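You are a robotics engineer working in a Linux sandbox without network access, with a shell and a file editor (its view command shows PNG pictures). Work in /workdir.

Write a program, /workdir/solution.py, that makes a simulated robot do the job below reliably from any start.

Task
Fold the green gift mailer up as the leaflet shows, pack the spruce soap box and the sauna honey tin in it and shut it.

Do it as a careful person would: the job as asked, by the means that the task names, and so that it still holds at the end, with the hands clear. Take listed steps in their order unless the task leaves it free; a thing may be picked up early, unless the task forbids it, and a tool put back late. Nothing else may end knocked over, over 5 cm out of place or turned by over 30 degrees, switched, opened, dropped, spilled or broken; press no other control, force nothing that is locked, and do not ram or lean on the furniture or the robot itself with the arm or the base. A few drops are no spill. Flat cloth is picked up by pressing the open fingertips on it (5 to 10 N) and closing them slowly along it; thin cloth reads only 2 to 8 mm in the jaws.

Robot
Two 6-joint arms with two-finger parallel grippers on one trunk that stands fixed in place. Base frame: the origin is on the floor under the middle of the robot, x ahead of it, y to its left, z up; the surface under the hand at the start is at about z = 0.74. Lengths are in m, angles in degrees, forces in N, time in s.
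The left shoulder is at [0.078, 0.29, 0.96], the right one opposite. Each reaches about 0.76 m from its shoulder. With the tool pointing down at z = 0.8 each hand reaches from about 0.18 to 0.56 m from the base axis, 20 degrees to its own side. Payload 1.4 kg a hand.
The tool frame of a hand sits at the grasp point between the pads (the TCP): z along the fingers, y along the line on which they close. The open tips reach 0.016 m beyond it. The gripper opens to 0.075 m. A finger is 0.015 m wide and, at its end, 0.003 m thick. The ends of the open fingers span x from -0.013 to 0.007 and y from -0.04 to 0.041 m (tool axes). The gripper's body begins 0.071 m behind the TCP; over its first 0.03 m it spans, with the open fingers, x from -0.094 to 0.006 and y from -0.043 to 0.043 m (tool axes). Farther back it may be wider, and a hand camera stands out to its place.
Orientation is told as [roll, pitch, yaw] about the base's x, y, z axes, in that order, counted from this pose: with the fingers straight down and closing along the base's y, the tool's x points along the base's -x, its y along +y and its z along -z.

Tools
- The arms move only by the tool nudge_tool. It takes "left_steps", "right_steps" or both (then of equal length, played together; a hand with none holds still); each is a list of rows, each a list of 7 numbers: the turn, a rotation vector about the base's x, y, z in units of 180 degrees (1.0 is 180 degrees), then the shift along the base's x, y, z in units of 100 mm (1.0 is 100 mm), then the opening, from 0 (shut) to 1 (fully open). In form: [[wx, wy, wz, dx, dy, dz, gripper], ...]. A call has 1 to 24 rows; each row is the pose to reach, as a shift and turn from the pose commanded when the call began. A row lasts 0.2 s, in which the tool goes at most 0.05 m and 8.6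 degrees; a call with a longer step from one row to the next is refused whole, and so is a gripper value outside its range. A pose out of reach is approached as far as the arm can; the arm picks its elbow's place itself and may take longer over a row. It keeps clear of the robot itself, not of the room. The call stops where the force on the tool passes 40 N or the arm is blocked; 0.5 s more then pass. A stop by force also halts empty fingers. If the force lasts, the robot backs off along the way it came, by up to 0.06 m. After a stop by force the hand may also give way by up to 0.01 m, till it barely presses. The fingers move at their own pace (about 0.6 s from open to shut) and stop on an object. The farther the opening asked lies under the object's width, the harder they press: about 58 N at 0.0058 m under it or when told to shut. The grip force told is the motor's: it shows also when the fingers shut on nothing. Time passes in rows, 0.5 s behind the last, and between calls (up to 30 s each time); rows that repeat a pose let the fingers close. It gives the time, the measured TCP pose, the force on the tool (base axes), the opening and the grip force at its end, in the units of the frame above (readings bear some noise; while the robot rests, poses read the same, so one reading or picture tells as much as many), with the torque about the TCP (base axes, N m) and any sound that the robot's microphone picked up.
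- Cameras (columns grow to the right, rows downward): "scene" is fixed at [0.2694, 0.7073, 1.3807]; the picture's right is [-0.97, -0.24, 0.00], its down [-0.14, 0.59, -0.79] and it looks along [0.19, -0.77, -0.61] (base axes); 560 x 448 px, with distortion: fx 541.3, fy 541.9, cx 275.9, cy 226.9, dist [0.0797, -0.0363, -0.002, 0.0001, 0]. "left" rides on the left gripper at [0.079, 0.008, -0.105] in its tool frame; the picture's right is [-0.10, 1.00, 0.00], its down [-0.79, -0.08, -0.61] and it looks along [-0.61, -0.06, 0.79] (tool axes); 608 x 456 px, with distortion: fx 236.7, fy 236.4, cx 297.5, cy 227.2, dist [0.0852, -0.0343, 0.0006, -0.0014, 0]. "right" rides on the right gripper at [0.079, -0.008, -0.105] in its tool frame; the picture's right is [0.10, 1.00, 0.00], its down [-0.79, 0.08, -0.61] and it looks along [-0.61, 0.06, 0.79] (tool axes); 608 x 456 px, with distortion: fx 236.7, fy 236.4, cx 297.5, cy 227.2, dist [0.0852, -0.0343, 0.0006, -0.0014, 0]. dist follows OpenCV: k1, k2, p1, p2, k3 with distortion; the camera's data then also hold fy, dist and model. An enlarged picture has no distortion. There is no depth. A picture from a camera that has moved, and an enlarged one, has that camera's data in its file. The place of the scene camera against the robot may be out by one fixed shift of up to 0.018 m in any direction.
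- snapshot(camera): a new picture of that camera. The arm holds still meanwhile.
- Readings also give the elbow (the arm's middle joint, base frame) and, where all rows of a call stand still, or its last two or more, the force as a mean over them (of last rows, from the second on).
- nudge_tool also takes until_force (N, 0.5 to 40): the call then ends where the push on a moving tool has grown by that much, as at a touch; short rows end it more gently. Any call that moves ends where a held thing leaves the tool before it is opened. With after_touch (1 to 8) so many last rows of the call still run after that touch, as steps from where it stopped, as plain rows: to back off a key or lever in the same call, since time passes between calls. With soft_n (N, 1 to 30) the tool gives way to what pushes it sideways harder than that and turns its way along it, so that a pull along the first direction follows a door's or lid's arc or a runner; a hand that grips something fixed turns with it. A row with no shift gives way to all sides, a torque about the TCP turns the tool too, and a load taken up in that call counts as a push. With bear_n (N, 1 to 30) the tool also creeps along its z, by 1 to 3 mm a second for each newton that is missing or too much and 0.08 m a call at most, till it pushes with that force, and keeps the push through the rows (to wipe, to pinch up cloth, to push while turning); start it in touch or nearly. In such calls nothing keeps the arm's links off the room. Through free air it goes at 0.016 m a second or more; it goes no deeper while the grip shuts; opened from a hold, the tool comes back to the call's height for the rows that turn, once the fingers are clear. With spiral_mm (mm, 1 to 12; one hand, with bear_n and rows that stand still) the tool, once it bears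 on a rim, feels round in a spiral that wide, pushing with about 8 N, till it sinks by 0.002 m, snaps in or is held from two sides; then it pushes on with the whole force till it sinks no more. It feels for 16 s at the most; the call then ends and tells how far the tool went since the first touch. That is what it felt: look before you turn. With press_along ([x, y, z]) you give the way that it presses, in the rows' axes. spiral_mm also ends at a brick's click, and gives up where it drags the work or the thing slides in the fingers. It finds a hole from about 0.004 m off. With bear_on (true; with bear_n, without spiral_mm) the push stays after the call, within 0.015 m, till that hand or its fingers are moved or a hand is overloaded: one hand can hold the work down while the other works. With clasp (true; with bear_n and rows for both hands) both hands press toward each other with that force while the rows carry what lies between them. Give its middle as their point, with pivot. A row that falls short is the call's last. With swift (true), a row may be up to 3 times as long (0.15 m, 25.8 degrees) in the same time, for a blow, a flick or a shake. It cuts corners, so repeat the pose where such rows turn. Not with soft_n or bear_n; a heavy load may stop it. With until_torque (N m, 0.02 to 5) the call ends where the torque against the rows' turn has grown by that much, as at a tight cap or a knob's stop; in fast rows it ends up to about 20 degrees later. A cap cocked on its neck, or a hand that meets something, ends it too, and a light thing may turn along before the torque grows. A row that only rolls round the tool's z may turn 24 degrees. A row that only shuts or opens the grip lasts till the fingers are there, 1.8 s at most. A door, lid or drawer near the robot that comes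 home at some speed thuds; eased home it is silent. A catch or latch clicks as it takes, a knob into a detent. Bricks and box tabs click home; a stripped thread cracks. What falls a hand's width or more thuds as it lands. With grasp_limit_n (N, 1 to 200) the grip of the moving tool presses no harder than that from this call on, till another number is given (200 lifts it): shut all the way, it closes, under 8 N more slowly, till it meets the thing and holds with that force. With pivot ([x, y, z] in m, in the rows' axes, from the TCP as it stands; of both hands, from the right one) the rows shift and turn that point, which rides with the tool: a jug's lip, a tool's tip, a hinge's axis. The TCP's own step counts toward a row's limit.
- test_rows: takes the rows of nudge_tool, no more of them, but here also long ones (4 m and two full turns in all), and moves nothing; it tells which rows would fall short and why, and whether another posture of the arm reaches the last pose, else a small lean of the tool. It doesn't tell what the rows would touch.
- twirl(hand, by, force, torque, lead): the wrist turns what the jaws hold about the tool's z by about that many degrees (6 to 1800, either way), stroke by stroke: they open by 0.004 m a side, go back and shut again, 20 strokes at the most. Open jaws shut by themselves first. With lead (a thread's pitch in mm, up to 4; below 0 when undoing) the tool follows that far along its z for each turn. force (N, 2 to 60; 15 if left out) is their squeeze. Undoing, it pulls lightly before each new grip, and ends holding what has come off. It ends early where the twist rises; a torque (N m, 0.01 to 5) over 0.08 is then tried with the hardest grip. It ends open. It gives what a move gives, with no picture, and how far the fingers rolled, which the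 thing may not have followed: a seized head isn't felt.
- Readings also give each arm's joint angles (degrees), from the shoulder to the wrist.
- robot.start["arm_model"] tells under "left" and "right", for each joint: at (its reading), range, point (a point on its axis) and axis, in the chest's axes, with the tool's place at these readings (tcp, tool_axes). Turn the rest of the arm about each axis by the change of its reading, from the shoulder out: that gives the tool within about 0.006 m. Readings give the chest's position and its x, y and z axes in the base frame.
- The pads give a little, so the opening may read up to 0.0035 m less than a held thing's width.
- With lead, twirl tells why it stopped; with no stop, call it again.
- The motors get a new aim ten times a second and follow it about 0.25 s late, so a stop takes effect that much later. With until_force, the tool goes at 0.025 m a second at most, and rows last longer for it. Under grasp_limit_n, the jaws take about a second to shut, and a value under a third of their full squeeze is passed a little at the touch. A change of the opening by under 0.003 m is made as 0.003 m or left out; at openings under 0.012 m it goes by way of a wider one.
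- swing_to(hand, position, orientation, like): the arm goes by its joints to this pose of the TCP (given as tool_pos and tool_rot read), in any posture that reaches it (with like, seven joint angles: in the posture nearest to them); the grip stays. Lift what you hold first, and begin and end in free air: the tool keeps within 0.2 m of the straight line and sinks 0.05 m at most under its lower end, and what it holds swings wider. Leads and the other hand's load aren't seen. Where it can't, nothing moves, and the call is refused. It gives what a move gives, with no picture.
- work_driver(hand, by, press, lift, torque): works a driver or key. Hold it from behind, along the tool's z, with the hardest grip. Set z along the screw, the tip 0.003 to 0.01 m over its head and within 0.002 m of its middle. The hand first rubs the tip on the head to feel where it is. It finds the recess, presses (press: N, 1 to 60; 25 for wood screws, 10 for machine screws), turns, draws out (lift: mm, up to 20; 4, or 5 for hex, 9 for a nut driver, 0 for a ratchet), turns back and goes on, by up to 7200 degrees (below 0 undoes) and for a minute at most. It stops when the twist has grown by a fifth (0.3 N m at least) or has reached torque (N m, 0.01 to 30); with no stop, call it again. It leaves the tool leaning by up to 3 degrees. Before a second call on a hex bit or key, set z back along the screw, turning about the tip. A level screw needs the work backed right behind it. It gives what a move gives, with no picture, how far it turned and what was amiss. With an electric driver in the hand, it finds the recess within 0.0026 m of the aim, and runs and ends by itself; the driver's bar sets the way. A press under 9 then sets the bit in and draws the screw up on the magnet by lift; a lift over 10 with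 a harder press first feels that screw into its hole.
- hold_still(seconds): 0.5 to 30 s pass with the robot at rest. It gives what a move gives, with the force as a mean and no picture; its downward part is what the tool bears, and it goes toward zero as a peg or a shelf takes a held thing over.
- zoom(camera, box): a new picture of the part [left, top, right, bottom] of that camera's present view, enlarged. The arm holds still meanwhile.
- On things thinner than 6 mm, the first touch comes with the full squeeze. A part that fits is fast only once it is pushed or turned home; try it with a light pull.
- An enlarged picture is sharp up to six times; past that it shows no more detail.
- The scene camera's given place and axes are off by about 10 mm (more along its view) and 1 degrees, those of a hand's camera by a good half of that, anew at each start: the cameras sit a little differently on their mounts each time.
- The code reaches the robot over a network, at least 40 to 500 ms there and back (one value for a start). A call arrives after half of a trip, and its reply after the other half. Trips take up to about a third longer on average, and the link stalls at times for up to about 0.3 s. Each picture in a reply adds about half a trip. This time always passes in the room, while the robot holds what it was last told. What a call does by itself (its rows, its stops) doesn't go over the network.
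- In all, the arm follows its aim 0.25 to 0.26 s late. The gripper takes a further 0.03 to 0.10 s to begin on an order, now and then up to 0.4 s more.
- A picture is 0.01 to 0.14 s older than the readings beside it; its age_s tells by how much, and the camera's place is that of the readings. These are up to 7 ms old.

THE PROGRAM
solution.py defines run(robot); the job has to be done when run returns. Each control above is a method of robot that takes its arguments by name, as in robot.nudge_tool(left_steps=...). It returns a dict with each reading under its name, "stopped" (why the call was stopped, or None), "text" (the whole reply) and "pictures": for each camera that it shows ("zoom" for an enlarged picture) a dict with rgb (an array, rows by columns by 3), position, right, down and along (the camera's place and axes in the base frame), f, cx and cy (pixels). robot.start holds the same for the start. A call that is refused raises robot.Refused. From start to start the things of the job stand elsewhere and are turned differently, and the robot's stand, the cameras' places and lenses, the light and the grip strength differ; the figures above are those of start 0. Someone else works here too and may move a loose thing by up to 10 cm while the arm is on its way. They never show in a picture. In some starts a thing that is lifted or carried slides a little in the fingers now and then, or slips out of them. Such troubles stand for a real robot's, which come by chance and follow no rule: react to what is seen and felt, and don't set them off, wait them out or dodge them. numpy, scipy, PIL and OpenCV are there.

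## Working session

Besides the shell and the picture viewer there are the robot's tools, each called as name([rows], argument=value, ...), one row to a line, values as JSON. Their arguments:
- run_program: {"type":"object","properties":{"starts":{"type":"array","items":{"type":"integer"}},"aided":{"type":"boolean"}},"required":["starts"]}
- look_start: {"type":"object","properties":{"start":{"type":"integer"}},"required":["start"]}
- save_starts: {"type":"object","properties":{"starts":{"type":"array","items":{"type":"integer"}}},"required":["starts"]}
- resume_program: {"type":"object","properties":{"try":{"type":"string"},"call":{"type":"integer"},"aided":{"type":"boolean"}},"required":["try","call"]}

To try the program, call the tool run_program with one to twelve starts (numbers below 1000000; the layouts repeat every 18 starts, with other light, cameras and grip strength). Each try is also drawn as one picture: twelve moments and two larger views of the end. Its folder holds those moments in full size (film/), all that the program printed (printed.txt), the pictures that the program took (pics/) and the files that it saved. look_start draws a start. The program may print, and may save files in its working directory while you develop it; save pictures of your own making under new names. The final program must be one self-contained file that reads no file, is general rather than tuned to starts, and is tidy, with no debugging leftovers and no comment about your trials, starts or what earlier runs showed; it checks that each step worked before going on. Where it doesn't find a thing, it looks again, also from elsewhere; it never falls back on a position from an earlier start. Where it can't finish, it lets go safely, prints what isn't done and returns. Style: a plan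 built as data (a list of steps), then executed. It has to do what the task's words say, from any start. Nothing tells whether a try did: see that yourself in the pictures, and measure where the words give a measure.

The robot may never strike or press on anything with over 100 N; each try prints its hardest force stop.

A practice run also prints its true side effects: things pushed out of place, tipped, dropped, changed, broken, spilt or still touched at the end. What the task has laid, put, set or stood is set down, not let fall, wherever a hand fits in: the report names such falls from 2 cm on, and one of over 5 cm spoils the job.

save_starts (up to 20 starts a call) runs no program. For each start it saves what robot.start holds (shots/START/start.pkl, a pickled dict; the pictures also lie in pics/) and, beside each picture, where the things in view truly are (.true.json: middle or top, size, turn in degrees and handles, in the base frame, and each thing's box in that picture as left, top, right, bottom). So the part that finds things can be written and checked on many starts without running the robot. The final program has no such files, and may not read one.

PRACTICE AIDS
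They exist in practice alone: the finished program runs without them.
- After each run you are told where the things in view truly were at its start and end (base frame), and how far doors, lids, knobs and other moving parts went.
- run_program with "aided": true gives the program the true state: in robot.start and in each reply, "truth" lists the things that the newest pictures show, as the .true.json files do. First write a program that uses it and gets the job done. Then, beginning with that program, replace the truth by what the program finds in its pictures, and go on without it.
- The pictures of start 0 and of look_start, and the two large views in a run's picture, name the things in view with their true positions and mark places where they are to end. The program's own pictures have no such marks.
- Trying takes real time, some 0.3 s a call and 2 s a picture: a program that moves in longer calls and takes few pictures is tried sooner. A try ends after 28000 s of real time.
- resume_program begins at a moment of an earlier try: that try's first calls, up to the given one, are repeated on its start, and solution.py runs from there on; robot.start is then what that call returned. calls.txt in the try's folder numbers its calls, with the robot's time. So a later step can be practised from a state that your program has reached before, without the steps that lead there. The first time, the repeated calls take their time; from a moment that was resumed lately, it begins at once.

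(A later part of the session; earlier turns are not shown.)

```bash
cd /workdir/dev; cat src/g_job.py
```

```text
# ---------------------------------------------------------------- the steps
SURVEYS = [{LEFT: (370, 230, 110), RIGHT: (340, -200, -110)}, {LEFT: (340, 60, 110), RIGHT: (370, -330, -125)},
           {LEFT: (420, 200, 170), RIGHT: (330, -120, -170)}]
WALLS = {'front': 6, 'back': 5, 'base': 4}


class Job(Hands):
    """One method for each step of the plan. Each can be begun again after a trouble."""

    def __init__(self, robot):
        super().__init__(robot)
        self.tray, self.seen_at, self.over_box = None, {}, set()

    # ------------------------------------------------------------ the flat blank
    def survey(self):
        self.shift_work(on_table(340, -140, 0))
        views, found = [], set()
        for number, spots in enumerate([{}] + SURVEYS):
            if spots:
                self.move({hand: [Pose((x, y, TABLE + 160), attitude(camera, (camera, 8)), 72).moved(self.work.inv)]
                           for hand, (x, y, camera) in spots.items()})
            for hand in (RIGHT, LEFT):
                if self.look(hand, moved=0.5 if found else 200):
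                    found.add(hand)
                views.append((self.view, self.eye(self.view)))
            self.tray = TRAY.spot(views) if number > 1 else None
            if self.tray and len(found) == 2:
                break
        self.check(len(found) == 2, 'the mailer is not to be seen')
        self.seen_at = {thing: thing.spot(views) or self.tray for thing in (SOAP, TIN)}

    def gap(self, place, fingers=()):
        """How far the mailer at a place, and fingers beside it, keep from the tray."""
        if not self.tray:
            return np.inf
        rim = np.vstack([placed(RIM, RIM_PANEL, self.angles), *fingers])
        beyond = np.abs((self.tray.inv @ on_table(*place))(rim[rim[:, 2] < 35])[:, :2]) - (110, 65)
        return (np.linalg.norm(np.maximum(beyond, 0), axis=1) + np.minimum(beyond.max(1), 0)).min()

    def choose_bench(self, best, *fingers):
        """Sets the working place: near the one where the arms reach the next steps best, and clear of the tray."""
        def cost(shift):
            return np.sum((shift / (7, 35, 2.5)) ** 2) + max(0, 14 - self.gap(best + shift, fingers)) ** 2 / 20

        self.bench = on_table(*(best + min(np.mgrid[-14:8:7, -120:1:5, -2:5:2].reshape(3, -1).T, key=cost)))

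    def drag(self):
        """Presses on the blank with both hands and drags it to the working place."""
        start, goal = self.state[MAILER_PART].copy(), vec(*self.bench.t[:2], self.bench.yaw)
        ways = [[start + k * (goal - start) - bow * sin(180 * k) * V for k in np.linspace(0, 1, 9)] for bow in (0, 25, 50)]
        way = [on_table(*place) for place in max(ways, key=lambda way: min(8, *map(self.gap, way[1:])))]
        for hand, spots in ((LEFT, (-28, -85, 28, 85)), (RIGHT, (28, 85, 175, -28))):
            pose = self.easiest(hand, [Pose((u, 118 * hand, CARD), leaning(hand, camera, (camera, 18)))
                                       for camera in (90, 115, 140) for u in spots], way)
            self.pin(hand, 'flap', pose.point, pose.R, 24, 9)
        self.shift_work(self.bench)
        paths = {hand: [pose.moved(self.bench.inv @ place) for place in way] for hand, pose in self.pose.items()}
        lengths = {hand: np.linalg.norm(path[-1].point - path[0].point) for hand, path in paths.items()}
        press = {hand: 4 + 8 * length / max(lengths.values()) for hand, length in lengths.items()}
        push = {hand: -pose.push[2] for hand, pose in self.pose.items()}

        def at(hand, k):
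            way_on = unit(paths[hand][k].point - paths[hand][k - 1].point)
            return paths[hand][k].but(push=min(0.45 * press[hand], lengths[hand] / 3) * way_on - push[hand] * UP)

        for stretch in ((1,), (2, 3), (4, 5), (6, 7), (8,)):
            for hand in NAME:
                push[hand] += np.clip(0.4 * (press[hand] - self.force(hand)[2]), -3, 3)
            if not self.move({hand: [at(hand, k) for k in stretch] for hand in NAME}, step=15, swing=4):
                break
        self.move({hand: [pose.but(point=self.tip(hand) + 7 * UP, push=None)] for hand, pose in self.pose.items()})

    def slide_blank(self):
        for _ in range(4):
            if self.off_bench() < 1:
                return
            self.park(RIGHT)
            self.drag()
            self.park(LEFT)
            self.inspect(RIGHT, moved=12)
        self.check(self.off_bench() < 2, 'the blank does not follow the hands')

    # ------------------------------------------------------------ front and back walls
    def lift_edge(self, hand, at, way, angles, *after):
        """Slides a pad along the table against the edge of a flap, bears down so that it gets to the very foot
        of that edge, and lifts it through angles."""
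        for height in np.arange(1, -7, -1.5):
            self.must(hand, at(0).but(7 * way + height * UP), step=8)
            if self.force(hand)[2] > 7:
                break
        height, push = height - 1, 0.0
        for _ in range(6):
            self.must(hand, at(0).but(height * UP, push=-6 * way), step=8)
            if self.force(hand)[2] < 8:
                break
            height += 0.9
        for _ in range(4):
            push += 0.5 * (22 - self.force(hand)[2])
            self.must(hand, at(0).but(height * UP, push=-7 * way - push * UP))
            if self.force(hand)[2] > 17:
                break
        self.must(hand, *[at(0).but(height * UP, push=-7 * way - share * push * UP) for share in (0.5, 0)],
                  *[at(a).but(height * UP, push=polar((0, 0, 0), way, a, a / 22 - 6.5, -1.2)) for a in angles], *after)

    def tip_up(self, hinge):
        """With the back wall pinned, lifts the base by the front edge, so that it stays well off the table."""
        self.pin(RIGHT, 'back wall', (100, -10, CARD), leaning(RIGHT, 85, (85, 35)), 62, 28)
        self.angles.update(base=self.angles['base'] + self.angles['back'], back=0)

        def at(angle, radius=168):
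            R = leaning(LEFT, OUTWARD, (FRONTWARD, np.interp(angle, (7, 30), (6, 12))))
            return Pose(polar(hinge, -U, angle, radius), R, 66, -U)

        self.approach(LEFT, at(0, 180).but(25 * UP), 90, {'base': 2})
        for _ in range(3):
            if self.angles['base'] > 5:
                return
            self.lift_edge(LEFT, at, -U, (0.5, 2, 4, 7, 11, 16, 24, 32, 40, 46, 50, 52),
                           at(46, 160), at(38, 163), at(28, 168), at(18, 178), at(0, 180).but(25 * UP))
            self.angles['base'] = 14
            self.look(LEFT, {'base': 5, 'front': 2}, guesses=[{'base': angle} for angle in range(0, 22, 3)])
        self.check(self.angles['base'] > 5, 'the front edge slips off the finger')

    def raise_front(self):
        """Tips the blank up, takes its front edge and lays the base down again, so that both walls rise."""
        if self.off_bench() > 2:
            self.slide_blank()
        hinge, R = vec(54, 62, 0), attitude(OUTWARD, (FRONTWARD, 18), (OUTWARD, 16))
        self.tip_up(hinge)
        first = self.angles['base']

        def at(angle, opening, depth=16):
            return Pose(polar(hinge, -U, angle, 168) + depth * R[:, 2], R, opening, -U)

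        self.must(LEFT, at(first, 66).but(-10 * U))
        pose = at(72, 40, 22)
        self.must(LEFT, *[p.but(push=3.5 * U) for p in (at(first, 66), at(25, 66), at(40, 66), at(55, 40, 20), pose)], step=20)
        self.must(LEFT, *[pose.but(opening=opening) for opening in (30, 20, 10, 0, 0)])
        self.check(self.width(LEFT) > 0.8, 'the front wall is not in the jaws')
        self.release(RIGHT)
        self.shift_work(self.bench)
        self.must(LEFT, *[Pose(polar(hinge, -U, a, 108) + 36 * UP, attitude(OUTWARD, (FRONTWARD, lean), (OUTWARD, 16)))
                          .but(-7 * cos(a) * U) for a, lean in ((50, 12), (25, 5), (10, 0), (0, 0))])
        self.angles.update(base=0, front=88, back=26)
        self.holding[LEFT] = 'front wall'
        self.inspect(RIGHT, {'front': 5, 'back': 10}, moved=10)
        pose = self.here(LEFT)
        self.must(LEFT, *[pose.but((-u, 0, z), opening=opening) for u, z, opening in (
            (6, -1, 6), (13, -3, 12), (20, -6, 18), (26, -9, 26), (34, -4, 44), (40, 10, 50), (46, 60, 50))])
        self.holding[LEFT] = None
        bent = self.angles['back']
        self.inspect(RIGHT, WALLS,
                     [{'front': 44, 'base': k * bent, 'back': bent - k * bent} for k in np.linspace(0, 1, 5)], 6)
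        self.check(self.angles['front'] > 20 and bent > 10, 'the walls have not come up')

    def crease(self, hand, pose, hinge, way):
        """Presses a wall that leans over the base down on it, so that it springs back to upright."""
        force = 8.0
        for angle in (150, 156, 161, 166, 171, 174, 174, 174):
            push = force * (onward(way, angle) - UP) / 2 - 4 * way
            if not self.go(hand, pose.but(point=polar(hinge, way, angle, 52, 2), push=push), step=6):
                break
            if self.tip(hand)[2] < 15:
                break
            force += np.clip(0.6 * (30 - self.force(hand)[2]), -3, 7)

    def fold_back(self):
        self.pin(LEFT, 'left flap', (-10, 179, CARD), leaning(LEFT, 88, (88, 35)), 60, 23, WALLS)
        hinge = vec(54, -30, 1.5)

        def at(angle, radius, tilt=0, aside=1.0, deeper=0):
            R = attitude(-184, (-125, 28 * aside), (BACKWARD, tilt))
            return Pose(polar(hinge, U, angle, radius) + deeper * R[:, 2] - 20 * aside * V, R, corner=7)

        angle = self.angles['back']
        self.must(RIGHT, at(angle, 200).but((0, -60, 30)), at(angle, 236), at(angle, 238, deeper=26))
        self.look(RIGHT, {'back': 5, 'lid': 5})
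        angle = self.angles['back']
        self.must(RIGHT, at(angle, 236, deeper=26), at(angle, 218, deeper=22), at(angle + 12, 218, deeper=22))
        self.must(RIGHT, at(60, 218, deeper=22), at(75, 195, 10), at(90, 195, 17), at(105, 180, 20),
                  at(120, 150, 15, 0.7), at(130, 100, 5, 0.3), at(135, 70, 0, 0.1), at(138, 50, 0, 0))
        self.crease(RIGHT, self.pose[RIGHT].but(corner=0), hinge, U)
        self.must(RIGHT, at(150, 52, 0, 0), at(135, 70, 0, 0.1), at(125, 110, 5, 0.3), at(115, 170, 15, 0.7),
                  at(100, 190, 20), at(85, 195, 20), at(75, 245, 10), at(75, 245, 10).but(-170 * V),
                  Pose((40, -220, 170), leaning(RIGHT, 130, (OUTWARD, 20))))
        self.angles.update({'left back ear': -42, 'right back ear': -42})
        self.inspect(RIGHT, {'back': 8, 'lid': 3, 'front': 8}, [{'back': angle} for angle in range(40, 105, 8)])
        self.check(self.angles['back'] > 70, 'the back wall does not stay up')

    def fold_front(self):
        self.pin(RIGHT, 'right flap', (0, -186, CARD), leaning(RIGHT, OUTWARD, (OUTWARD, 35)), 68, 26, {'back': 5})
        hinge, first = vec(-54, -28, 1.5), self.angles['front']

        def at(angle, radius, behind=2, push=None):
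            R = attitude(98, (150, np.interp(angle, (45, 130), (15, 30))))
            return Pose(polar(hinge, -U, angle, radius, behind), R, push=push)

        pose = at(first, 60, 0).but((-18, 0, -min(15, 60 * sin(first) - 3)))
        self.approach(LEFT, pose.but(25 * UP), 100, {'front': 5})
        self.must(LEFT, pose)
        self.must(LEFT, *[at(a, 53, push=3 * onward(-U, a) + 2 * (a > 85) * U) for a in np.linspace(first, 140, 8)])
        self.crease(LEFT, self.pose[LEFT], hinge, -U)
        self.must(LEFT, *[at(a, 50, 3) for a in (160, 145, 130, 110, 90, 75)])
        self.withdraw(LEFT, 60)
        self.angles.update({'left front ear': -42, 'right front ear': -42})
        self.inspect(LEFT, {'front': 10, 'back': 5}, [{'front': angle} for angle in range(45, 100, 10)])
        self.check(self.angles['front'] > 66, 'the front wall does not stay up')

    # ------------------------------------------------------------ ears
    def fold_ear(self, hand, wall):
        """Sweeps an ear round until it lies against its wall; it springs back to square."""
        self.hold_front(-hand)
        name, back = f'{NAME[hand]} {wall} ear', wall == 'back'
        mirror, height = vec(1 if back else -1, hand, 1), 20 if back else 24

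        def at(angle, behind=3, radius=38):
            share, radius = np.interp(angle, (-50, 138), (0, 1)), radius - 5 * (60 < angle < 130)
            if back:
                R = leaning(hand, 200 + 38 * share, (FRONTWARD, 27 + 3 * share), (OUTWARD, 52 - 10 * share))
            else:
                R = leaning(hand, 90 - 10 * share, (OUTWARD, 42), (BACKWARD, np.interp(angle, (110, 160), (0, 14))))
            return Pose(mirror * (vec(56, 85, height) + radius * heading(angle + 90) + behind * heading(angle)), R)

        lead = ((-50, 118, 104), (-50, 105, 108), (-30, 90, 115), (-10, 72, 119), (20, 48, 122)) if back else (
            (-50, 100, 112), (-30, 84, 117), (0, 60, 123), (20, 44, 123))
        lead = [at(angle).but(point=mirror * (u, v, height)) for angle, u, v in lead]
        if back:
            self.travel(hand, lead[0].but((0, 60 * hand, 45)), 110)
        self.approach(hand, lead[0].but(35 * UP), 0 if back else 110, {'back': 5, name: 10})
        self.must(hand, lead[0])
        self.must(hand, *lead[1:], *[at(a).but(push=-mirror * heading(a)) for a in (50, 75, 100, 120, 140, 152, 162)])
        self.must(hand, *([at(140, 6), at(110, 6), at(85, 6), at(65, 8)] if back else [at(135, 5, 36)]))
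        self.withdraw(hand, 70)
        self.angles[name] = 84
        self.look(hand, {'back': 4})
        self.check(not self.stands_out(name, -42, -20, 0), f'the {name} stands out')

    def square_back(self):
        """Draws the back wall upright by its left ear, so that the side wall can pass the ear."""
        self.hold_front(RIGHT)

        def at(angle, opening):
            ear = folded({'back': angle, 'left back ear': 87})['left back ear']
            return Pose(ear((82, 117, 1.5)), attitude(FRONTWARD, (FRONTWARD, angle - 54), (OUTWARD, 10)), opening)

        pose = at(self.angles['back'], 36)
        self.approach(LEFT, pose.but(-55 * pose.R[:, 2]), 100, {'back': 6})
        self.must(LEFT, at(self.angles['back'], 36))
        self.must(LEFT, *[at(self.angles['back'], opening) for opening in (20, 8, 0, 0)])
        self.check(self.width(LEFT) > 0.8, 'the back ear is not in the jaws')
        self.must(LEFT, at(86, 0), at(92, 0), at(96, 0), at(96, 0))
        self.must(LEFT, at(93, 0), at(93, 15), at(93, 36))
        self.withdraw(LEFT, 60)
        self.angles['back'] = 90
        self.look(LEFT, {'back': 6})
        self.check(self.angles['back'] > 82, 'the back wall leans back')

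    # ------------------------------------------------------------ side walls
    def lift_inner(self, hand):
        """Tips the inner wall up by its edge, so that it stays a little off the table."""
        side, way = NAME[hand], hand * V
        hinge, R = vec(-27, hand * 152, 1.5), leaning(hand, FRONTWARD, (FRONTWARD, 16), (OUTWARD, 9))
        self.approach(hand, Pose((-27, hand * 236, 30), R, 46, way), 100)
< truncated lines 266-270 >
...r(hinge, way, first, 66.5)[2]
            below = R[:, 2] * (0, 1, 1) * (height + 0.5) / -R[2, 2]

            def at(angle):
                return Pose(polar(hinge, way, first + angle, 66.5) + below, R, 46, way, corner=7)

            self.must(hand, at(0).but(10 * way + 15 * UP))
            self.lift_edge(hand, at, way, (1, 2, 4, 8, 14, *np.linspace(22, 66 - first, 6)),
                           *[at(a - first) for a in (52, 38, 26)], at(23 - first).but(18 * way))
            self.angles[side + ' top'] = 18
            self.look(hand, {side + ' top': 15, side + ' outer': 2}, guesses=[{side + ' top': 0}])
        self.check(self.angles[side + ' top'] + self.angles[side + ' outer'] > 12, f'the {side} flap stays flat')

    def stand_outer(self, hand):
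        """Slides the shut fingers in under the flap and pushes the outer wall upright."""
        side, way, hinge = NAME[hand], hand * V, vec(-15, hand * 88.2, 1.5)

        def at(angle, radius, lean=48, force=0, above=0):
            R = leaning(hand, FRONTWARD, (FRONTWARD, 20 - max(0, radius - 90) / 4), (OUTWARD, lean))
            return Pose(polar(hinge, way, angle, radius, 3 * min(1, angle / 10)) + above * UP, R,
                        push=force * cos(angle) * (0.4 * (angle > 0) * UP - way))

        self.must(hand, at(0, 150, 30, above=30), at(0, 145, above=16))
        above = 7 + self.settle(hand, at(0, 140, above=9))[2]
        self.must(hand, at(0, 100, above=above), at(0, 75, above=above), at(0, 65, force=2, above=above - 1), step=12)
        self.must(hand, at(12, 62, force=3), at(18, 60, force=3), at(26, 58, force=2))
        self.must(hand, *[at(a, 53, lean, 2) for a, lean in ((40, 45), (55, 40), (70, 35), (82, 32), (90, 30))])
        self.angles.update({side + ' outer': 90, side + ' top': 20, side + ' front ear': 90, side + ' back ear': 90})

    def roll_over(self, hand):
        """Bends the inner wall over the ears, and takes both walls between the jaws."""
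        way = hand * V

        def at(inward, height, opening, lean=28, inward_push=0, down_push=0, u=-28, frontward=20):
            return Pose((u, hand * (88.2 - inward), height),
                        leaning(hand, FRONTWARD, (FRONTWARD, frontward), (OUTWARD, lean)), opening, -way,
                        down_push * (U / 4 - UP) - inward_push * way, corner=7)

        for _ in range(3):
            self.must(hand, at(-4.5, 54, 0, inward_push=4))
            felt = (self.tip(hand) - self.pose[hand].point) @ way
            self.work = self.work @ Frame(t=felt * way)
            if felt > -2:
                break
        self.check(felt > -2, f'the {NAME[hand]} outer wall is not to be felt')
        self.must(hand, at(-8, 56, 0), at(-7, 66, 15, 34), at(-6, 74, 26, 38), at(-3, 73, 26, 38, 1.5))
        lift = -0.7 * np.clip((self.tip(hand) - self.pose[hand].point) @ (UP - 1.2 * way), -6, 6)
        for inward, height, *push in ((0, 69.5, 4, 3), (3, 66, 6.5, 6.5), (6, 62.5, 6.5, 7)):
            self.must(hand, at(inward, height + lift, 26, 38, *push), step=3)
        for inward, height, *push in ((9, 60, 3, 6), (13, 57, 2, 5), (20, 53, 2, 4), (26, 46, 2, 3)):
            self.must(hand, at(inward, height + lift / 2, 34, 28, *push))
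        for lean, depth, u, frontward in ((25, 30, -22, 23), (18, 36, -18, 26), (10, 40, -15, 28)):
            inward = 10 + depth * sin(lean)
            self.must(hand, at(inward, 63 - depth * cos(lean), (inward + 1.5) / cos(lean), lean, 0, 0, u, frontward))

    def seat_tabs(self, hand):
        """Squeezes the two walls together and strokes them down, then presses on their top."""
        def at(opening, height=30, push=0):
            return Pose((-15, hand * (89.7 - max(opening, 9.5) / 2), height),
                        leaning(hand, FRONTWARD, (FRONTWARD, 28)), opening, push=-push * UP, corner=7)

        self.must(hand, at(26, 24))
        self.must(hand, at(20, 27), at(14), at(0), at(0))
        self.must(hand, at(0), at(0), grasp_limit_n=11)
        for height, push in ((30, 5), (29, 10), (26, 12), (22, 12), (18, 12)):
            if not self.go(hand, at(0, height, push), step=4) or self.force(hand)[2] > 27 or self.clicks > 1:
                break
        height = self.tip(hand)[2]
        self.must(hand, at(0, height, 4).but(opening=30), at(0, height).but(opening=30), grasp_limit_n=200)
        self.withdraw(hand, 70)

    def roll_side(self, hand):
        side = NAME[hand]
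        self.hold_front(-hand)
        self.lift_inner(hand)
        self.stand_outer(hand)
        self.clicks = 0
        self.roll_over(hand)
        self.seat_tabs(hand)
        self.check(self.clicks, f'the {side} tabs have not clicked home')
        self.angles.update({side + ' outer': 90, side + ' top': 90, side + ' inner': 90, 'back': 90})

    # ------------------------------------------------------------ packing
    def facing(self, thing, place):
        """The heading, in the robot's axes, from which the left hand takes a thing at a place."""
        way = SHOULDER[LEFT] - place.t
        home = np.degrees(np.arctan2(way[1], way[0])) % 360
        home -= np.clip((340 - place.t[0]) / 1.5, 0, 60)
        return home if thing.round else home + (place.yaw - home + 90) % 180 - 90

    def look_for(self, thing, near=None, hand=LEFT):
        view = self.picture(hand)
        place = thing.spot([(view, self.eye(view))], near)
        return place and thing.fit(view, self.eye(view), place)

    def look_down(self, thing, place):
        """Looks for a thing from above a place."""
        camera = self.facing(thing, place)
        lean = np.clip((np.linalg.norm((place.t - SHOULDER[LEFT])[:2]) - 420) / 5, 3, 32)
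        R = attitude(camera, (camera, lean))
        self.travel(LEFT, Pose(vec(*place.t[:2], TABLE + 22) - R @ (20, 0, 82), R, 74).moved(self.work.inv), 95)
        return self.look_for(thing, place.t) or self.look_for(thing)

    def locate(self, thing):
        """Where the top of a thing lies outside the box, as seen from right above it."""
        spots = [self.seen_at[thing], self.tray] + [on_table(x, y, 0) for y in (130, 300) for x in (330, 500)]
        for spot in filter(None, spots):
            for _ in range(3):
                place = self.look_down(thing, spot)
                if not place:
                    break
                self.seen_at[thing] = place
                if np.linalg.norm((place.t - spot.t)[:2]) < 25:
                    return place
                spot = place
        raise Trouble(f'the {thing.name} is not to be seen')

    def packed(self, thing):
        """Looks into the box, if need be with both hands."""
        for hand in NAME:
            R = leaning(hand, OUTWARD, (OUTWARD, 8), (FRONTWARD, 9))
            self.approach(hand, Pose((-22, 40 * hand, 130), R, 74), 125)
            seen = thing.lies_in(self.view, self.eye(self.view), self.work)
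            self.park(hand)
            if seen:
                return True
        return False

    def grasp(self, thing, place):
        """How to take a thing: leaning as the hand will in the box, unless that brings it too near the robot."""
        camera = self.facing(thing, place)
        return self.easiest(LEFT, [
            Pose(vec(*place.t[:2], TABLE + 9) + (0 if thing.round else lean / 3) * heading(camera),
                 attitude(camera + askew, (camera + askew, lean)), 74).moved(self.work.inv)
            for lean in (29, 22, 15, 8) for askew in ((0, -25, -50, 25) if thing.round else (0, -10, 10))], [self.work], 9)

    def pick(self, thing):
        for _ in range(3):
            place = self.locate(thing)
            pose = self.grasp(thing, place)
            self.must(LEFT, pose.but(60 * UP), pose.but(28 * UP))
            now = self.look_for(thing, place.t)
            if not now or np.linalg.norm(now.t - place.t) < 18:
                break
            self.seen_at[thing] = now
        self.must(LEFT, pose.but(9 * UP), step=10)
        self.check(self.force(LEFT)[2] < 9, f'the fingers have come down on the {thing.name}')
        self.must(LEFT, pose, step=6)
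        pose = pose.but(UP * np.clip((self.force(LEFT)[2] - 2) / 2.5, 0, 6), opening=0)
        self.must(LEFT, pose.but(opening=74), pose, pose, grasp_limit_n=14)
        self.check(abs(self.width(LEFT) - thing.width) < 6, f'the {thing.name} is not in the jaws')
        return pose

    def pack(self, thing, v):
        """Carries a thing to a place in the box, leaning clear of the lid and of the nearer side wall."""
        self.park(RIGHT)
        self.release(LEFT)
        if thing in self.over_box and self.packed(thing):
            return
        taken = self.pick(thing)
        R = attitude(FRONTWARD, (FRONTWARD, 29), (-np.sign(v) * OUTWARD, 9))
        down = Pose((-6, v, 11.5), R)

        def carry(*poses, **options):
            self.check(self.go(LEFT, *poses, carrying=True, **options) and self.width(LEFT) > thing.width - 8,
                       f'the {thing.name} has left the jaws')

        carry(taken.but(36 * UP), down.but(point=vec(-30, 175, 50)), down.but(point=vec(-30, 125, 98)))
        self.look(LEFT)
        self.over_box.add(thing)
        carry(down.but((-18, 0, 88)))
        self.look(LEFT)
        carry(down.but(60 * UP), down.but(26 * UP), step=15)
        for height in (18, 10, 4, 0):
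            carry(down.but(height * UP))
            if self.force(LEFT)[2] > 7:
                break
        down = down.but(height * UP, opening=self.width(LEFT) + 9)
        self.must(LEFT, down, down, grasp_limit_n=200)
        self.must(LEFT, down.but(30 * UP), down.but((-30, 0, 105)))
        self.check(self.packed(thing), f'the {thing.name} is not in the box')

    # ------------------------------------------------------------ the lid
    def fold_wing(self, hand):
        """One finger sweeps a wing round, then the jaws squeeze it against the lid; it springs back to square."""
        self.hold_front(-hand)
        name, mirror, R = NAME[hand] + ' wing', vec(1, hand, 1), leaning(hand, OUTWARD, (OUTWARD, 56))

        def at(angle, radius=37, behind=3, force=0):
            point = vec(54, 77.5, 107) + radius * heading(angle + 90) + behind * heading(angle)
            return Pose(mirror * point, R, np.interp(angle, (0, 60), (14, 56)), -U, -force * mirror * heading(angle), -8)

        self.approach(hand, at(0, behind=26).but(40 * hand * V), 120, {'lid': 2})
        self.must(hand, at(0, behind=26))
        self.must(hand, at(0), at(20, behind=0, force=4), step=10)
        shift = self.push_on(hand, [at(a, behind=0, force=4) for a in (42, 64, 86)])
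        self.must(hand, at(108, 34, force=4).but(shift), at(128, 32, force=3).but(shift / 2), at(145, 30, force=3), step=10)
        jaws = Pose(mirror * (53, 47, 107), R, corner=-8)
        self.must(hand, *[jaws.but(opening=opening) for opening in (30, 18, 9, 0, 0)], grasp_limit_n=12)
        layers = self.width(hand) / CARD
        self.must(hand, at(165, 31).but(opening=30), *[at(a, 32, 6) for a in (140, 115, 90, 65)], grasp_limit_n=200)
        self.withdraw(hand, 60)
        self.check(1.5 < layers < 4, f'the {name} has not come round to the lid')
        self.angles[name] = 90

    def hold_left_wall(self):
        if self.holding[LEFT] != 'left wall' or LEFT in self.adrift:
            R = leaning(LEFT, FRONTWARD, (FRONTWARD, 8), (OUTWARD, 32))
            self.pin(LEFT, 'left wall', (-15, 84.5, 62.5), R, 0, 24, {'lid': 3})
        self.release(RIGHT)

    def bend_tuck(self):
        """Takes the tuck flap lightly between the jaws and turns it about its crease."""
        self.hold_left_wall()

        def at(lid, tuck, opening=0):
            return Pose(on_tuck(lid, tuck, 24) - 8 * V, leaning(RIGHT, OUTWARD, (OUTWARD, 18), (FRONTWARD, lid + tuck)),
                        opening)

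        now = self.angles['lid'], self.angles['tuck']
        self.check(self.travel(RIGHT, at(*now, 44).but((0, -155, 6)), 150), 'the tuck flap is out of reach')
        self.must(RIGHT, at(*now, 44))
        self.must(RIGHT, *[at(*now, opening) for opening in (25, 10, 0, 0)], grasp_limit_n=12)
        self.check(self.width(RIGHT) > 0.8, 'the tuck flap is not in the jaws')
        self.must(RIGHT, *[at(lid, tuck) for lid, tuck in ((-4, 25), (-8, 50), (-12, 72), (-17, 93)) if tuck > now[1]])
        self.must(RIGHT, at(-8, 70), at(-4, 52), at(-4, 52, 20))
        self.must(RIGHT, at(-4, 52, 42), grasp_limit_n=200)
        self.withdraw(RIGHT, 60)
        self.angles.update(lid=-2, tuck=45)
        self.look(RIGHT, {'lid': 4, 'tuck': 6}, 5, [{'tuck': 0}])
        self.check(self.angles['tuck'] > 25, 'the tuck flap has sprung back')

    def open_lid(self):
        """Lifts a lid that has sprung half open back to upright, by a finger under its tuck flap."""
        self.hold_left_wall()
        R = leaning(RIGHT, OUTWARD, (OUTWARD, 35), (FRONTWARD, 35))
        lid, tuck = self.angles['lid'], self.angles['tuck']
        poses = [Pose(on_tuck(a, tuck, 36, -8) * (1, 0, 1) - 45 * V, R) for a in np.linspace(lid + 8, -45, 9)]
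        self.check(self.travel(RIGHT, poses[0].but((-45, -60, 20)), 150), 'the lid is out of reach')
        self.must(RIGHT, poses[0].but(-45 * U), *poses, *poses[-2:2:-1], step=20)
        self.angles.update(lid=0)
        self.inspect(RIGHT, {'lid': 8, 'tuck': 8}, [{'lid': lid} for lid in range(10, 50, 10)])

    def shut(self):
        """One finger leads the tuck flap down behind the front wall, then the other presses the lid home."""
        if self.angles['lid'] > 25:
            self.open_lid()
        self.hold_left_wall()

        def finger(point, lean, opening, push):
            return Pose(point, leaning(RIGHT, OUTWARD, (OUTWARD, 25), (FRONTWARD, lean)), opening, -U, push, corner=7)

        def at(lid, tuck, behind=3, force=2.5):
            return finger(on_tuck(lid, tuck, 35, behind), np.interp(lid + tuck, (45, 170), (10, 35)), 39,
                          force * unit(LID_HINGE - on_tuck(lid, tuck, 35)))

        lid, tuck = self.angles['lid'], self.angles['tuck']
        self.must(RIGHT, at(lid, tuck, 46, 0), at(lid, tuck, 13, 0))
        self.must(RIGHT, at(lid + 3, tuck + 4), *[at(*both) for both in ((8, 64), (16, 78), (25, 92), (34, 106))], step=10)
        shift = self.push_on(RIGHT, [at(43, 114), at(51, 118)])
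        self.must(RIGHT, *[at(*both).but(shift) for both in ((58, 117), (64, 113), (69, 108))], step=6)
        for u, height, force in ((-56, 71, 1), (-64, 72, 2), (-66, 58, 3), (-66, 44, 5), (-66, 40, 9)):
            self.must(RIGHT, finger((u, LID_HINGE[1], height), 35, 42, -force * UP), step=10)
        self.withdraw(RIGHT)
        self.angles.update(lid=90, tuck=90)
        self.park(LEFT)
        guesses = [{'lid': lid, 'tuck': tuck} for lid in range(0, 85, 10) for tuck in (50, 75, 100)]
        self.inspect(RIGHT, {'lid': 5, 'tuck': 5}, guesses)
        self.check(self.angles['lid'] > 84, 'the lid has not stayed shut')
```

```bash
cd /workdir/dev; cat src/b_rig.py; cat src/d_track.py; cat src/e_things.py; sed -n 262,272p src/g_job.py; cat t1.py; cat go.sh sum.sh
```

```text
# ---------------------------------------------------------------- moving
class Trouble(Exception):
    """A step did not go as it should."""


class Pose:
    """A fingertip at a point, with tool axes R. With finger (a direction) it is the pad on that side,
    else the middle between the pads; push is the force that it is to bring to bear."""

    def __init__(self, point, R, opening=0.0, finger=None, push=None, corner=0.0):
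        self.point, self.R, self.opening, self.finger = np.asarray(point, float), R, opening, finger
        self.push, self.corner = push, corner

    def but(self, shift=(0, 0, 0), **changes):
        other = Pose(self.point + shift, self.R, self.opening, self.finger, self.push, self.corner)
        other.__dict__.update(changes)
        return other

    def moved(self, frame):
        return self.but(point=frame(self.point), R=frame.R @ self.R)

    @property
    def tip(self):
        side = 0 if self.finger is None else np.sign(self.R[:, 1] @ self.finger)
        return vec(self.corner, side * self.opening / 2, 16)

    @property
    def tool(self):
        return Frame(self.R, self.point - self.R @ self.tip)


class Arms:
    """Moves the hands through poses that are given in the axes of self.work."""

    def __init__(self, robot):
        self.robot, self.reading = robot, robot.start
        self.work = Frame()
        self.aim = {h: self.read(h) for h in NAME}
        self.opening = {h: min(75.0, self.width(h)) for h in NAME}
        self.pose, self.adrift, self.clicks = {}, set(), 0
        self.lead = {h: np.zeros(6) for h in NAME}

    def read(self, hand):
        R = Rotation.from_euler('xyz', self.reading[NAME[hand] + '_tool_rot'], degrees=True).as_matrix()
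        return Frame(R @ np.diag([-1.0, 1, -1]), 1000 * np.array(self.reading[NAME[hand] + '_tool_pos']))

    def width(self, hand):
        return 1000 * self.reading[NAME[hand] + '_grip_width']

    def grip(self, hand):
        return self.reading[NAME[hand] + '_grip_force']

    def force(self, hand):
        return self.work.R.T @ self.reading[NAME[hand] + '_ft_force']

    def as_read(self, hand, tool):
        return tool

    def as_true(self, hand, tool):
        return tool

    def tool(self, hand):
        """Where the tool is, in the work's axes."""
        return self.work.inv @ self.as_true(hand, self.read(hand))

    def tip(self, hand):
        return self.tool(hand)(self.pose[hand].tip)

    def miss(self, hand):
        """How far the fingertip is from its point; under load it gives way by more than the readings show."""
        tip = self.pose[hand].tip
        lag = self.work.R.T @ (self.aim[hand](tip) - self.read(hand)(tip))
        return self.pose[hand].point - self.tip(hand) + 0.4 * lag

    def command(self, hand, pose, before):
        """What to ask of the arm, coming from the command before, so that it gets to a pose."""
        tool = self.as_read(hand, self.work @ pose.tool)
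        if pose.push is not None:
            tool = loaded(hand, tool, tool(pose.tip), self.work.R @ pose.push)
        q, q_before = joints(hand, tool), joints(hand, before)
        if q is None or q_before is None:
            return tool
        self.lead[hand] = np.clip(2 * self.lead[hand] + q - q_before, -DRAG, DRAG)
        return arm_at(hand, q + self.lead[hand])[0]

    def move(self, paths, step=40.0, swing=8.0, carrying=False, **options):
        """Plays {hand: poses} together; tells whether they were played to their end. Card that slides out
        of the jaws stops a call too: unless the hand is carrying, the rest is then played on."""
        count = max(map(len, paths.values()))
        goals = {}
        for hand, poses in paths.items():
            goals[hand], before = [], self.aim[hand]
            for pose in poses:
                before = self.command(hand, pose, before)
                goals[hand].append((before, pose.opening))
            goals[hand] += goals[hand][-1:] * (count - len(poses))
            self.pose[hand] = poses[-1]
        held = {hand: [(self.aim[hand], self.opening[hand])] * count for hand in NAME}
        done = stops = 0
        while done < count:
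            rows = self.rows({hand: path[done:] for hand, path in goals.items()}, step, swing)[:24]
            if self.play(rows, options):
                done += sum(ends for _, ends in rows)
                continue
            stops += 1
            slid = re.search(r'row (\d+).*held thing', self.reading['stopped'] or '')
            if carrying or not slid or stops > 4:
                return False
            done += sum(ends for _, ends in rows[:int(slid[1]) - 1])
            goals = {**held, **goals}
        return True

    def rows(self, goals, step, swing):
        """Short rows from the present commands through goals, each with whether it ends at one."""
        rows, now = [], {hand: (self.aim[hand], self.opening[hand]) for hand in goals}
        for goal in (dict(zip(goals, at_once)) for at_once in zip(*goals.values())):
            legs = {h: (goal[h][0].t - now[h][0].t, turn_of(goal[h][0].R @ now[h][0].R.T)) for h in goal}
            count = max(1, *(int(np.ceil(max(np.linalg.norm(d) / step, np.linalg.norm(w) / swing)))
                             for d, w in legs.values()))
            for k in np.arange(1, count + 1) / count:
                rows.append(({h: (Frame(turn(w, k) @ now[h][0].R, now[h][0].t + k * d),
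                                  now[h][1] + k * (goal[h][1] - now[h][1])) for h, (d, w) in legs.items()}, k == 1))
            now = goal
        return rows

    def play(self, rows, options):
        steps = {NAME[h] + '_steps': [[*map(float, turn_of(row[h][0].R @ self.aim[h].R.T) / 180),
                                       *map(float, (row[h][0].t - self.aim[h].t) / 100),
                                       float(np.clip(row[h][1] / 75, 0, 1))] for row, _ in rows]
                 for h in rows[0][0]}
        self.reading = self.robot.nudge_tool(**steps, **options)
        for hand, (tool, opening) in rows[-1][0].items():
            self.aim[hand], self.opening[hand] = tool, opening
        self.clicks += str(self.reading.get('heard')).count('click')
        short = any('reach' in key for key in self.reading)
        for hand in NAME if self.reading['stopped'] else rows[0][0] if short else ():
            self.aim[hand] = self.read(hand)
            self.adrift.add(hand)
        return not (self.reading['stopped'] or short)

    def go(self, hand, *poses, **options):
        return self.move({hand: list(poses)}, **options)

    def here(self, hand):
        tool = self.work.inv @ self.as_true(hand, self.aim[hand])
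        return Pose(tool(vec(0, 0, 16)), tool.R, self.opening[hand])

    def travel(self, hand, pose, height):
        """Up to a height, across, and down to a pose."""
        way = [p.but(UP * max(0, height - p.point[2]), push=None) for p in (self.here(hand), pose)]
        if hand in self.adrift and self.go(hand, *way):
            self.aim[hand] = arm_at(hand, joints(hand, self.read(hand)) + self.lead[hand])[0]
            self.adrift.discard(hand)
            way = []
        return self.go(hand, *way, pose)


# ---------------------------------------------------------------- knowing where the hands and the mailer are
ARM_DOUBT = vec(1, 1.8, 1.8, 2.5, 2, 4, 0.5, 0.5, 0.8, 0.8, 1.5)     # joint zeros, tool tilt, tool shift
LOOK_DOUBT = vec(1.6, 1.6, 1.3, 0.35, 0.35, 0.3)                     # what these leave unexplained
ARM_PART = {LEFT: slice(0, 11), RIGHT: slice(11, 22)}
MAILER_PART = slice(22, 25)
TIP = vec(0, 0, 16)


def sag(hand, q):
    tool, points, axes = arm_at(hand, q)
    masses = ((0.8, tool((-30, 0, -100)), 6), (0.5, points[4], 4), (1.0, points[2:4].mean(0), 3),
              (1.2, points[1:3].mean(0), 2))
    return SAG * sum(-9.81e-3 * m * np.cross(axes, c - points)[:, 2] * (np.arange(6) < n) for m, c, n in masses)


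def nudged(tool, by):
    """A tool frame shifted, and turned about its tip."""
    R = turn(by[3:]) @ tool.R
    return Frame(R, tool(TIP) + by[:3] - R @ TIP)


def true_tool(hand, q, errors, rest):
    """Where the tool is at the joint angles q (with their sag), given the arm's errors."""
    return nudged(arm_at(hand, q + errors[:6])[0] @ Frame(turn(vec(*errors[6:8], 0)), errors[8:]), rest)


class Tracker(Arms):
    """Arms that learn their own errors, the mailer's place and its creases from the hands' pictures."""

    def __init__(self, robot):
        super().__init__(robot)
        self.state = np.zeros(25)
        self.doubt = np.diag(np.r_[ARM_DOUBT, ARM_DOUBT, 0, 0, 0] ** 2)
        self.rest = {h: np.zeros(6) for h in NAME}
        self.mount = {h: self.read(h).inv @ View(robot.start['pictures'][NAME[h]]).camera for h in NAME}
        self.mount_errors = {h: [] for h in NAME}
        self.angles, self.view, self.share = dict.fromkeys(PANELS, 0.0), None, 0.0

    def as_true(self, hand, tool):
        q = joints(hand, tool)
        if q is None:
            return tool
        return true_tool(hand, q + sag(hand, q), self.state[ARM_PART[hand]], self.rest[hand])

    def as_read(self, hand, tool):
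        errors = self.state[ARM_PART[hand]]
        q = joints(hand, nudged(tool, -self.rest[hand]) @ Frame(turn(vec(*errors[6:8], 0)), errors[8:]).inv)
        return tool if q is None else arm_at(hand, q - errors[:6] - sag(hand, q))[0]

    def picture(self, hand):
        """A new view from a hand, with the joint angles at which it was taken."""
        view = View(self.robot.snapshot(camera=NAME[hand])['pictures'][NAME[hand]])
        view.hand = hand
        view.q = joints(hand, view.camera @ self.mount[hand].inv)
        if view.q is None:
            raise Trouble(f'the {NAME[hand]} arm is stretched too far to tell where it looks')
        view.q = view.q + sag(hand, view.q)
        if self.width(hand) > 55:
            error = mount_error(view, self.mount[hand], self.width(hand))
            self.mount_errors[hand] += [] if error is None else [error]
        return view

    def eye(self, view, state=None, rest=None):
        """Where the camera of a view truly was."""
        hand, errors = view.hand, self.mount_errors[view.hand]
        mount = remounted(self.mount[hand], np.median(errors, 0)) if errors else self.mount[hand]
        state, rest = self.state if state is None else state, self.rest[hand] if rest is None else rest
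        return true_tool(hand, view.q, state[ARM_PART[hand]], rest) @ mount

    def fit(self, view, place, angles, loose, moved):
        """Fits the mailer's rim in a view, beginning at a place and crease angles. loose tells how unsure
        the angles are and moved how unsure the place is. Gives the share of the rim that fits, and the result."""
        prior = np.r_[self.state[:22], place, np.zeros(6), [angles.get(name, 0.0) for name in loose]]
        doubt = np.diag(np.r_[np.zeros(22), moved, moved, moved / 2, LOOK_DOUBT, list(loose.values())] ** 2)
        doubt[:25, :25] += self.doubt
        root = np.linalg.inv(np.linalg.cholesky(doubt))

        def unpack(x):
            return self.eye(view, x, x[25:31]).inv @ on_table(*x[MAILER_PART]), {**angles, **dict(zip(loose, x[31:]))}

        used = np.r_[ARM_PART[view.hand], 22:len(prior)]
        x, information = prior.copy(), root.T @ root
        for reach in (28, 20, 14, 9, 6, 4, 3):
            seen, now = unpack(x)
            points, owners, pixels, normals, tried = match_rim(view, seen, now, reach)
            if len(points) < 25:
                return 0.0, None
            shape = placed(points, owners, now)

            def misses(seen, shape):
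                return np.sum((view.project(seen(shape)) - pixels) * normals, 1)

            base, slopes = misses(seen, shape), np.zeros((len(points), len(x)))
            for k in used:
                other, bent = unpack(x + 0.05 * (np.arange(len(x)) == k))
                slopes[:, k] = (misses(other, placed(points, owners, bent) if k > 30 else shape) - base) / 0.05
            change = np.zeros(len(x))
            for _ in range(6):
                weights = 1 / (1 + ((base + slopes @ change) / (reach / 4)) ** 2) / max(1.5, reach / 2) ** 2
                information = root.T @ root + slopes.T @ (slopes * weights[:, None])
                change = np.linalg.solve(information, root.T @ root @ (prior - x) - slopes.T @ (weights * base))
            x += change
        share = np.sum(np.abs(base + slopes @ change) < 1.5) / max(tried, 40)
        return share, (x, np.linalg.inv(information), unpack(x)[1])

    def accept(self, view, result):
        x, doubt, self.angles = result
        self.state, self.doubt, self.rest[view.hand] = x[:25], doubt[:25, :25], x[25:31]
        self.work = on_table(*x[MAILER_PART])

    def search(self, view, seeds, angles):
        """The place at which the mailer covers the green of a view best."""
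        eye, shape = self.eye(view).inv, outlines(angles)

        def climb(place, steps):
            best = view.cover(eye @ on_table(*place), shape)
            for step in steps:
                for _ in range(6):
                    tries = [place + way * step * vec(1, 1, 0.4) for way in np.vstack([np.eye(3), -np.eye(3)])]
                    scores = [view.cover(eye @ on_table(*p), shape) for p in tries]
                    if max(scores) <= best:
                        break
                    best, place = max(scores), tries[int(np.argmax(scores))]
            return best, tuple(place)

        rough = sorted((climb(np.asarray(seed, float), (40, 20)) for seed in seeds), reverse=True)
        return np.array(max(climb(np.array(place), (10, 5, 2.5)) for _, place in rough[:3])[1])

    def look(self, hand, loose=None, moved=3.0, guesses=()):
        """Takes a picture and brings the mailer's place up to date, and the angles of the loose creases (each
        with how unsure it is), beginning at the guess that suits the picture best. Tells whether it was found."""
        self.view = view = self.picture(hand)
        place, loose = self.state[MAILER_PART], loose or {}
        angles = max(({**self.angles, **guess} for guess in [*guesses, {}]),
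                     key=lambda angles: view.cover(self.eye(view).inv @ self.work, outlines(angles)))
        share, result = self.fit(view, place, angles, loose, moved) if moved < 50 else (0.0, None)
        if share < 0.7:
            turns = range(-30, 31, 30) if moved < 150 else range(-180, 180, 30)
            seeds = [place + (dx, dy, a) for dx, dy in ((0, 0), (70, 0), (-70, 0), (0, 70), (0, -70)) for a in turns]
            again = self.fit(view, self.search(view, seeds, angles), angles, loose, 25.0)
            share, result = again if again[0] > max(share + 0.1, 0.65) else (share, result)
        elif np.abs((result[0][MAILER_PART] - place) * (1, 1, 2)).max() > 3 * max(moved, 2):
            again = self.fit(view, result[0][MAILER_PART], angles, loose, 25.0)
            share, result = again if again[0] > share - 0.03 else (share, result)
        self.share = share
        if share > 0.5:
            self.accept(view, result)
        return share > 0.5

    def stands_out(self, name, *others):
        """Whether the last picture shows green beyond the mailer, where a flap would be at one of these angles."""
        seen = self.eye(self.view).inv @ self.work
        beyond = cv2.dilate(silhouette(self.view, seen, self.angles), np.ones((13, 13))) == 0
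        patches = [self.view.greenness[beyond & (silhouette(self.view, seen, {**self.angles, name: angle}) > 0)]
                   for angle in others]
        return any(len(patch) > 100 and np.mean(patch > 0.13) > 0.7 for patch in patches)

    def shift_work(self, frame):
        """Takes note that the hands are moving the mailer to a place."""
        self.work, self.state[MAILER_PART] = frame, (*frame.t[:2], frame.yaw)
        self.doubt[MAILER_PART, MAILER_PART] += np.diag([10.0, 10, 5]) ** 2


# ---------------------------------------------------------------- the things to pack, and their tray
BLUE, YELLOW = 0, 1


def tints(view):
    """How blue and how yellow each pixel is beside the table; the mailer counts as neither."""
    r, g, b = cv2.split(np.log(cv2.GaussianBlur(view.rgb, (0, 0), 0.8) + 6))
    blue, yellow = b - g, g - r - 0.9 * (b - g)
    wood = (view.bright > 110) & (r - g > 0.15)
    mailer = cv2.morphologyEx((view.greenness > 0.1).astype(np.uint8), cv2.MORPH_OPEN, np.ones((5, 5))) > 0
    return [np.where(mailer, -0.3, tint - (np.median(tint[wood]) if wood.sum() > 5000 else usual)).astype(np.float32)
            for tint, usual in ((blue, -0.25), (yellow, -0.05))]


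class Thing:
    """A flat thing, round if it has no length, that is told by its outline in one of the tints."""

    def __init__(self, name, length, width, height, tint, span, contrast):
        self.name, self.width, self.height, self.round = name, width, height, length is None
        self.tint, self.span, self.contrast = tint, span, contrast
        if self.round:
            self.outward = np.array([heading(a) for a in range(0, 360, 15)])
            self.rim = self.outward * width / 2
        else:
            self.outward = np.repeat([U, V, -U, -V], 6, 0)
            along = np.cross(UP, self.outward) * np.tile(np.linspace(-0.8, 0.8, 6), 4)[:, None]
            self.rim = (self.outward + along) * vec(length, width, 0) / 2

    def shade(self, view):
        return np.clip(tints(view)[self.tint], *self.span)

    def spot(self, views, near=None):
        """Roughly where its top lies in (view, camera) pairs, or None."""
        cell, margin, top = 3.0, 50, TABLE + 3 + self.height
        x0, x1, y0, y1 = (180, 700, -400, 480) if near is None else np.repeat(near[:2], 2) + (-120, 120, -120, 120)
        x, y = np.mgrid[x0 - margin * cell:x1 + margin * cell:cell, y0 - margin * cell:y1 + margin * cell:cell]
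        total, count = np.zeros(x.shape), np.zeros(x.shape)
        for view, eye in views:
            points = eye.inv(np.dstack([x, y, np.full(x.shape, top)]))
            lit = np.where((view.bright > 50) | (view.greenness > 0.1), self.shade(view), np.nan)
            values = sample(lit, view.project(points))
            weight = np.isfinite(values) * (points[..., 2] > 50) * (300 / np.linalg.norm(points, axis=2)) ** 2
            total, count = total + np.nan_to_num(values) * weight, count + weight
        total, count = (cv2.GaussianBlur(a, (0, 0), 0.8) for a in (total, count))
        plan = np.where(count > 0.05, total / np.maximum(count, 0.05), np.nan).astype(np.float32)

        def shifted(by):
            i, j = np.round(by[:2] / cell).astype(int) + margin
            return plan[i:i + len(x) - 2 * margin, j:j + x.shape[1] - 2 * margin]

        best, place = self.contrast, None
        for yaw in range(0, 1 if self.round else 180, 6):
            R = turn(UP, yaw)
            steps = np.nan_to_num([shifted(R @ (p - 6 * n)) - shifted(R @ (p + 10 * n))
                                   for p, n in zip(self.rim, self.outward)])
            score = np.sort(steps, 0)[3:12].mean(0)
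            i, j = np.add(np.unravel_index(score.argmax(), score.shape), margin)
            if score.max() > best:
                best, place = score.max(), on_table(x[i, j], y[i, j], yaw, top)
        return place

    def lies_in(self, view, eye, box):
        """Whether its top is seen on the green floor of the box at a place."""
        u, v = np.mgrid[-44:45:2, -70:71:2]
        points = eye.inv(box(np.dstack([u, v, np.full(u.shape, CARD + self.height)])))
        r, g, b = cv2.split(sample(cv2.GaussianBlur(view.rgb, (0, 0), 1.5), view.project(points)))
        its = (r > np.maximum(0.85 * g, 15)) & ((b < 0.62 * g) == (self.tint == YELLOW))
        area = 4 * cv2.morphologyEx(its.astype(np.uint8), cv2.MORPH_OPEN, np.ones((4, 4))).sum()
        return area > 0.4 * cv2.contourArea(np.float32(self.rim[:, :2]))

    def fit(self, view, eye, place):
        """Fits its outline in one view, beginning at a place of its top. Gives that place, or None."""
        shade, first, top = self.shade(view), vec(*place.t[:2], place.yaw), place.t[2]
        x = first.copy()
        for reach in (14, 8, 4):
            seen = eye.inv @ on_table(*x, top)
            facing = np.sum(seen(self.rim) * (self.outward @ seen.R.T), 1) < 0
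            rim = self.rim - np.outer(facing, UP) * self.height * (1 if self.round else 0.5)
            pixels = view.project(seen(rim))
            way = view.project(seen(rim + np.cross(UP, self.outward))) - pixels
            normals = way[:, ::-1] * (-1, 1) / np.linalg.norm(way, axis=1, keepdims=True)
            offsets = np.arange(-reach - 2, reach + 2.1, 0.5)
            lines = sample(shade, pixels[:, None] + normals[:, None] * offsets[:, None])
            drop = np.nan_to_num(lines[:, :-8] + lines[:, 2:-6] - lines[:, 6:-2] - lines[:, 8:]) / 2
            found = drop.max(1) > self.contrast
            edges = pixels + normals * offsets[4:-4][drop.argmax(1)][:, None]

            def misses(x):
                off = np.sum((view.project((eye.inv @ on_table(*x, top))(rim)) - edges) * normals, 1)
                return np.r_[np.where(facing, off / 3, off)[found], (x - first) / (30, 30, 20)]

            x = least_squares(misses, x, loss='soft_l1').x
        return on_table(*x, top) if np.sum(np.abs(misses(x)[:-3]) < 2.5) > len(rim) / 2 else None


SOAP = Thing('spruce soap box', 80, 50, 19, BLUE, (-0.15, 0.25), 0.06)
TIN = Thing('sauna honey tin', None, 54, 18, YELLOW, (0.1, 0.6), 0.08)
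TRAY = Thing('tray', 220, 130, 6, YELLOW, (0.0, 0.16), 0.03)
        """Tips the inner wall up by its edge, so that it stays a little off the table."""
        side, way = NAME[hand], hand * V
        hinge, R = vec(-27, hand * 152, 1.5), leaning(hand, FRONTWARD, (FRONTWARD, 16), (OUTWARD, 9))
        self.approach(hand, Pose((-27, hand * 236, 30), R, 46, way), 100)
        for _ in range(3):
            first = max(0.0, self.angles[side + ' top'] + self.angles[side + ' outer'])
            if first > 12:
                return
            height = polar(hinge, way, first, 66.5)[2]
            below = R[:, 2] * (0, 1, 1) * (height + 0.5) / -R[2, 2]

from off import *
o=''
for d in sorted(glob.glob('../runs/07[57]_*')):
    for m in re.finditer(r'(\d+)  find (\w+) +(\S+) (\d+),(-\d+)',open(d+'/log.txt').read()):
        b,h=load(d,m[1]); v=b.view
        if b.tool(h).t[2]<120 or abs(b.tool(h).t[1])>70: continue
        o+=f' {m[2][:2]}:'+''.join(str(int(S[t].lies_in(v,b.eye(v),b.work))) for t in('SOAP','TIN'))
print(o)
# sh go.sh [python lines]  -> dev build ; sh final.sh -> final build
cd /workdir/dev; { cat src/?_*.py x0.py; for l in "$@"; do echo "$l"; done; } > ../solution.py; python3 -m py_compile ../solution.py
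# sh sum.sh : one summary per run of the last batch
cd /workdir; p=$(ls -d runs/* | tail -1 | sed 's/_start.*//'); [ -n "$1" ] && p=runs/$1; date
for d in ${p}_*; do echo "# $d $(tail -1 $d/calls.txt)"; grep -A30 Traceback $d/printed.txt | tail -4; grep -n -E "^Trouble|FAILED|DONE|   ! " $d/log.txt | sed 's/Trouble in the step//' | cut -c1-170 | head -12; grep "== ckpt" $d/log.txt | tail -1 | cut -c1-250; done
```

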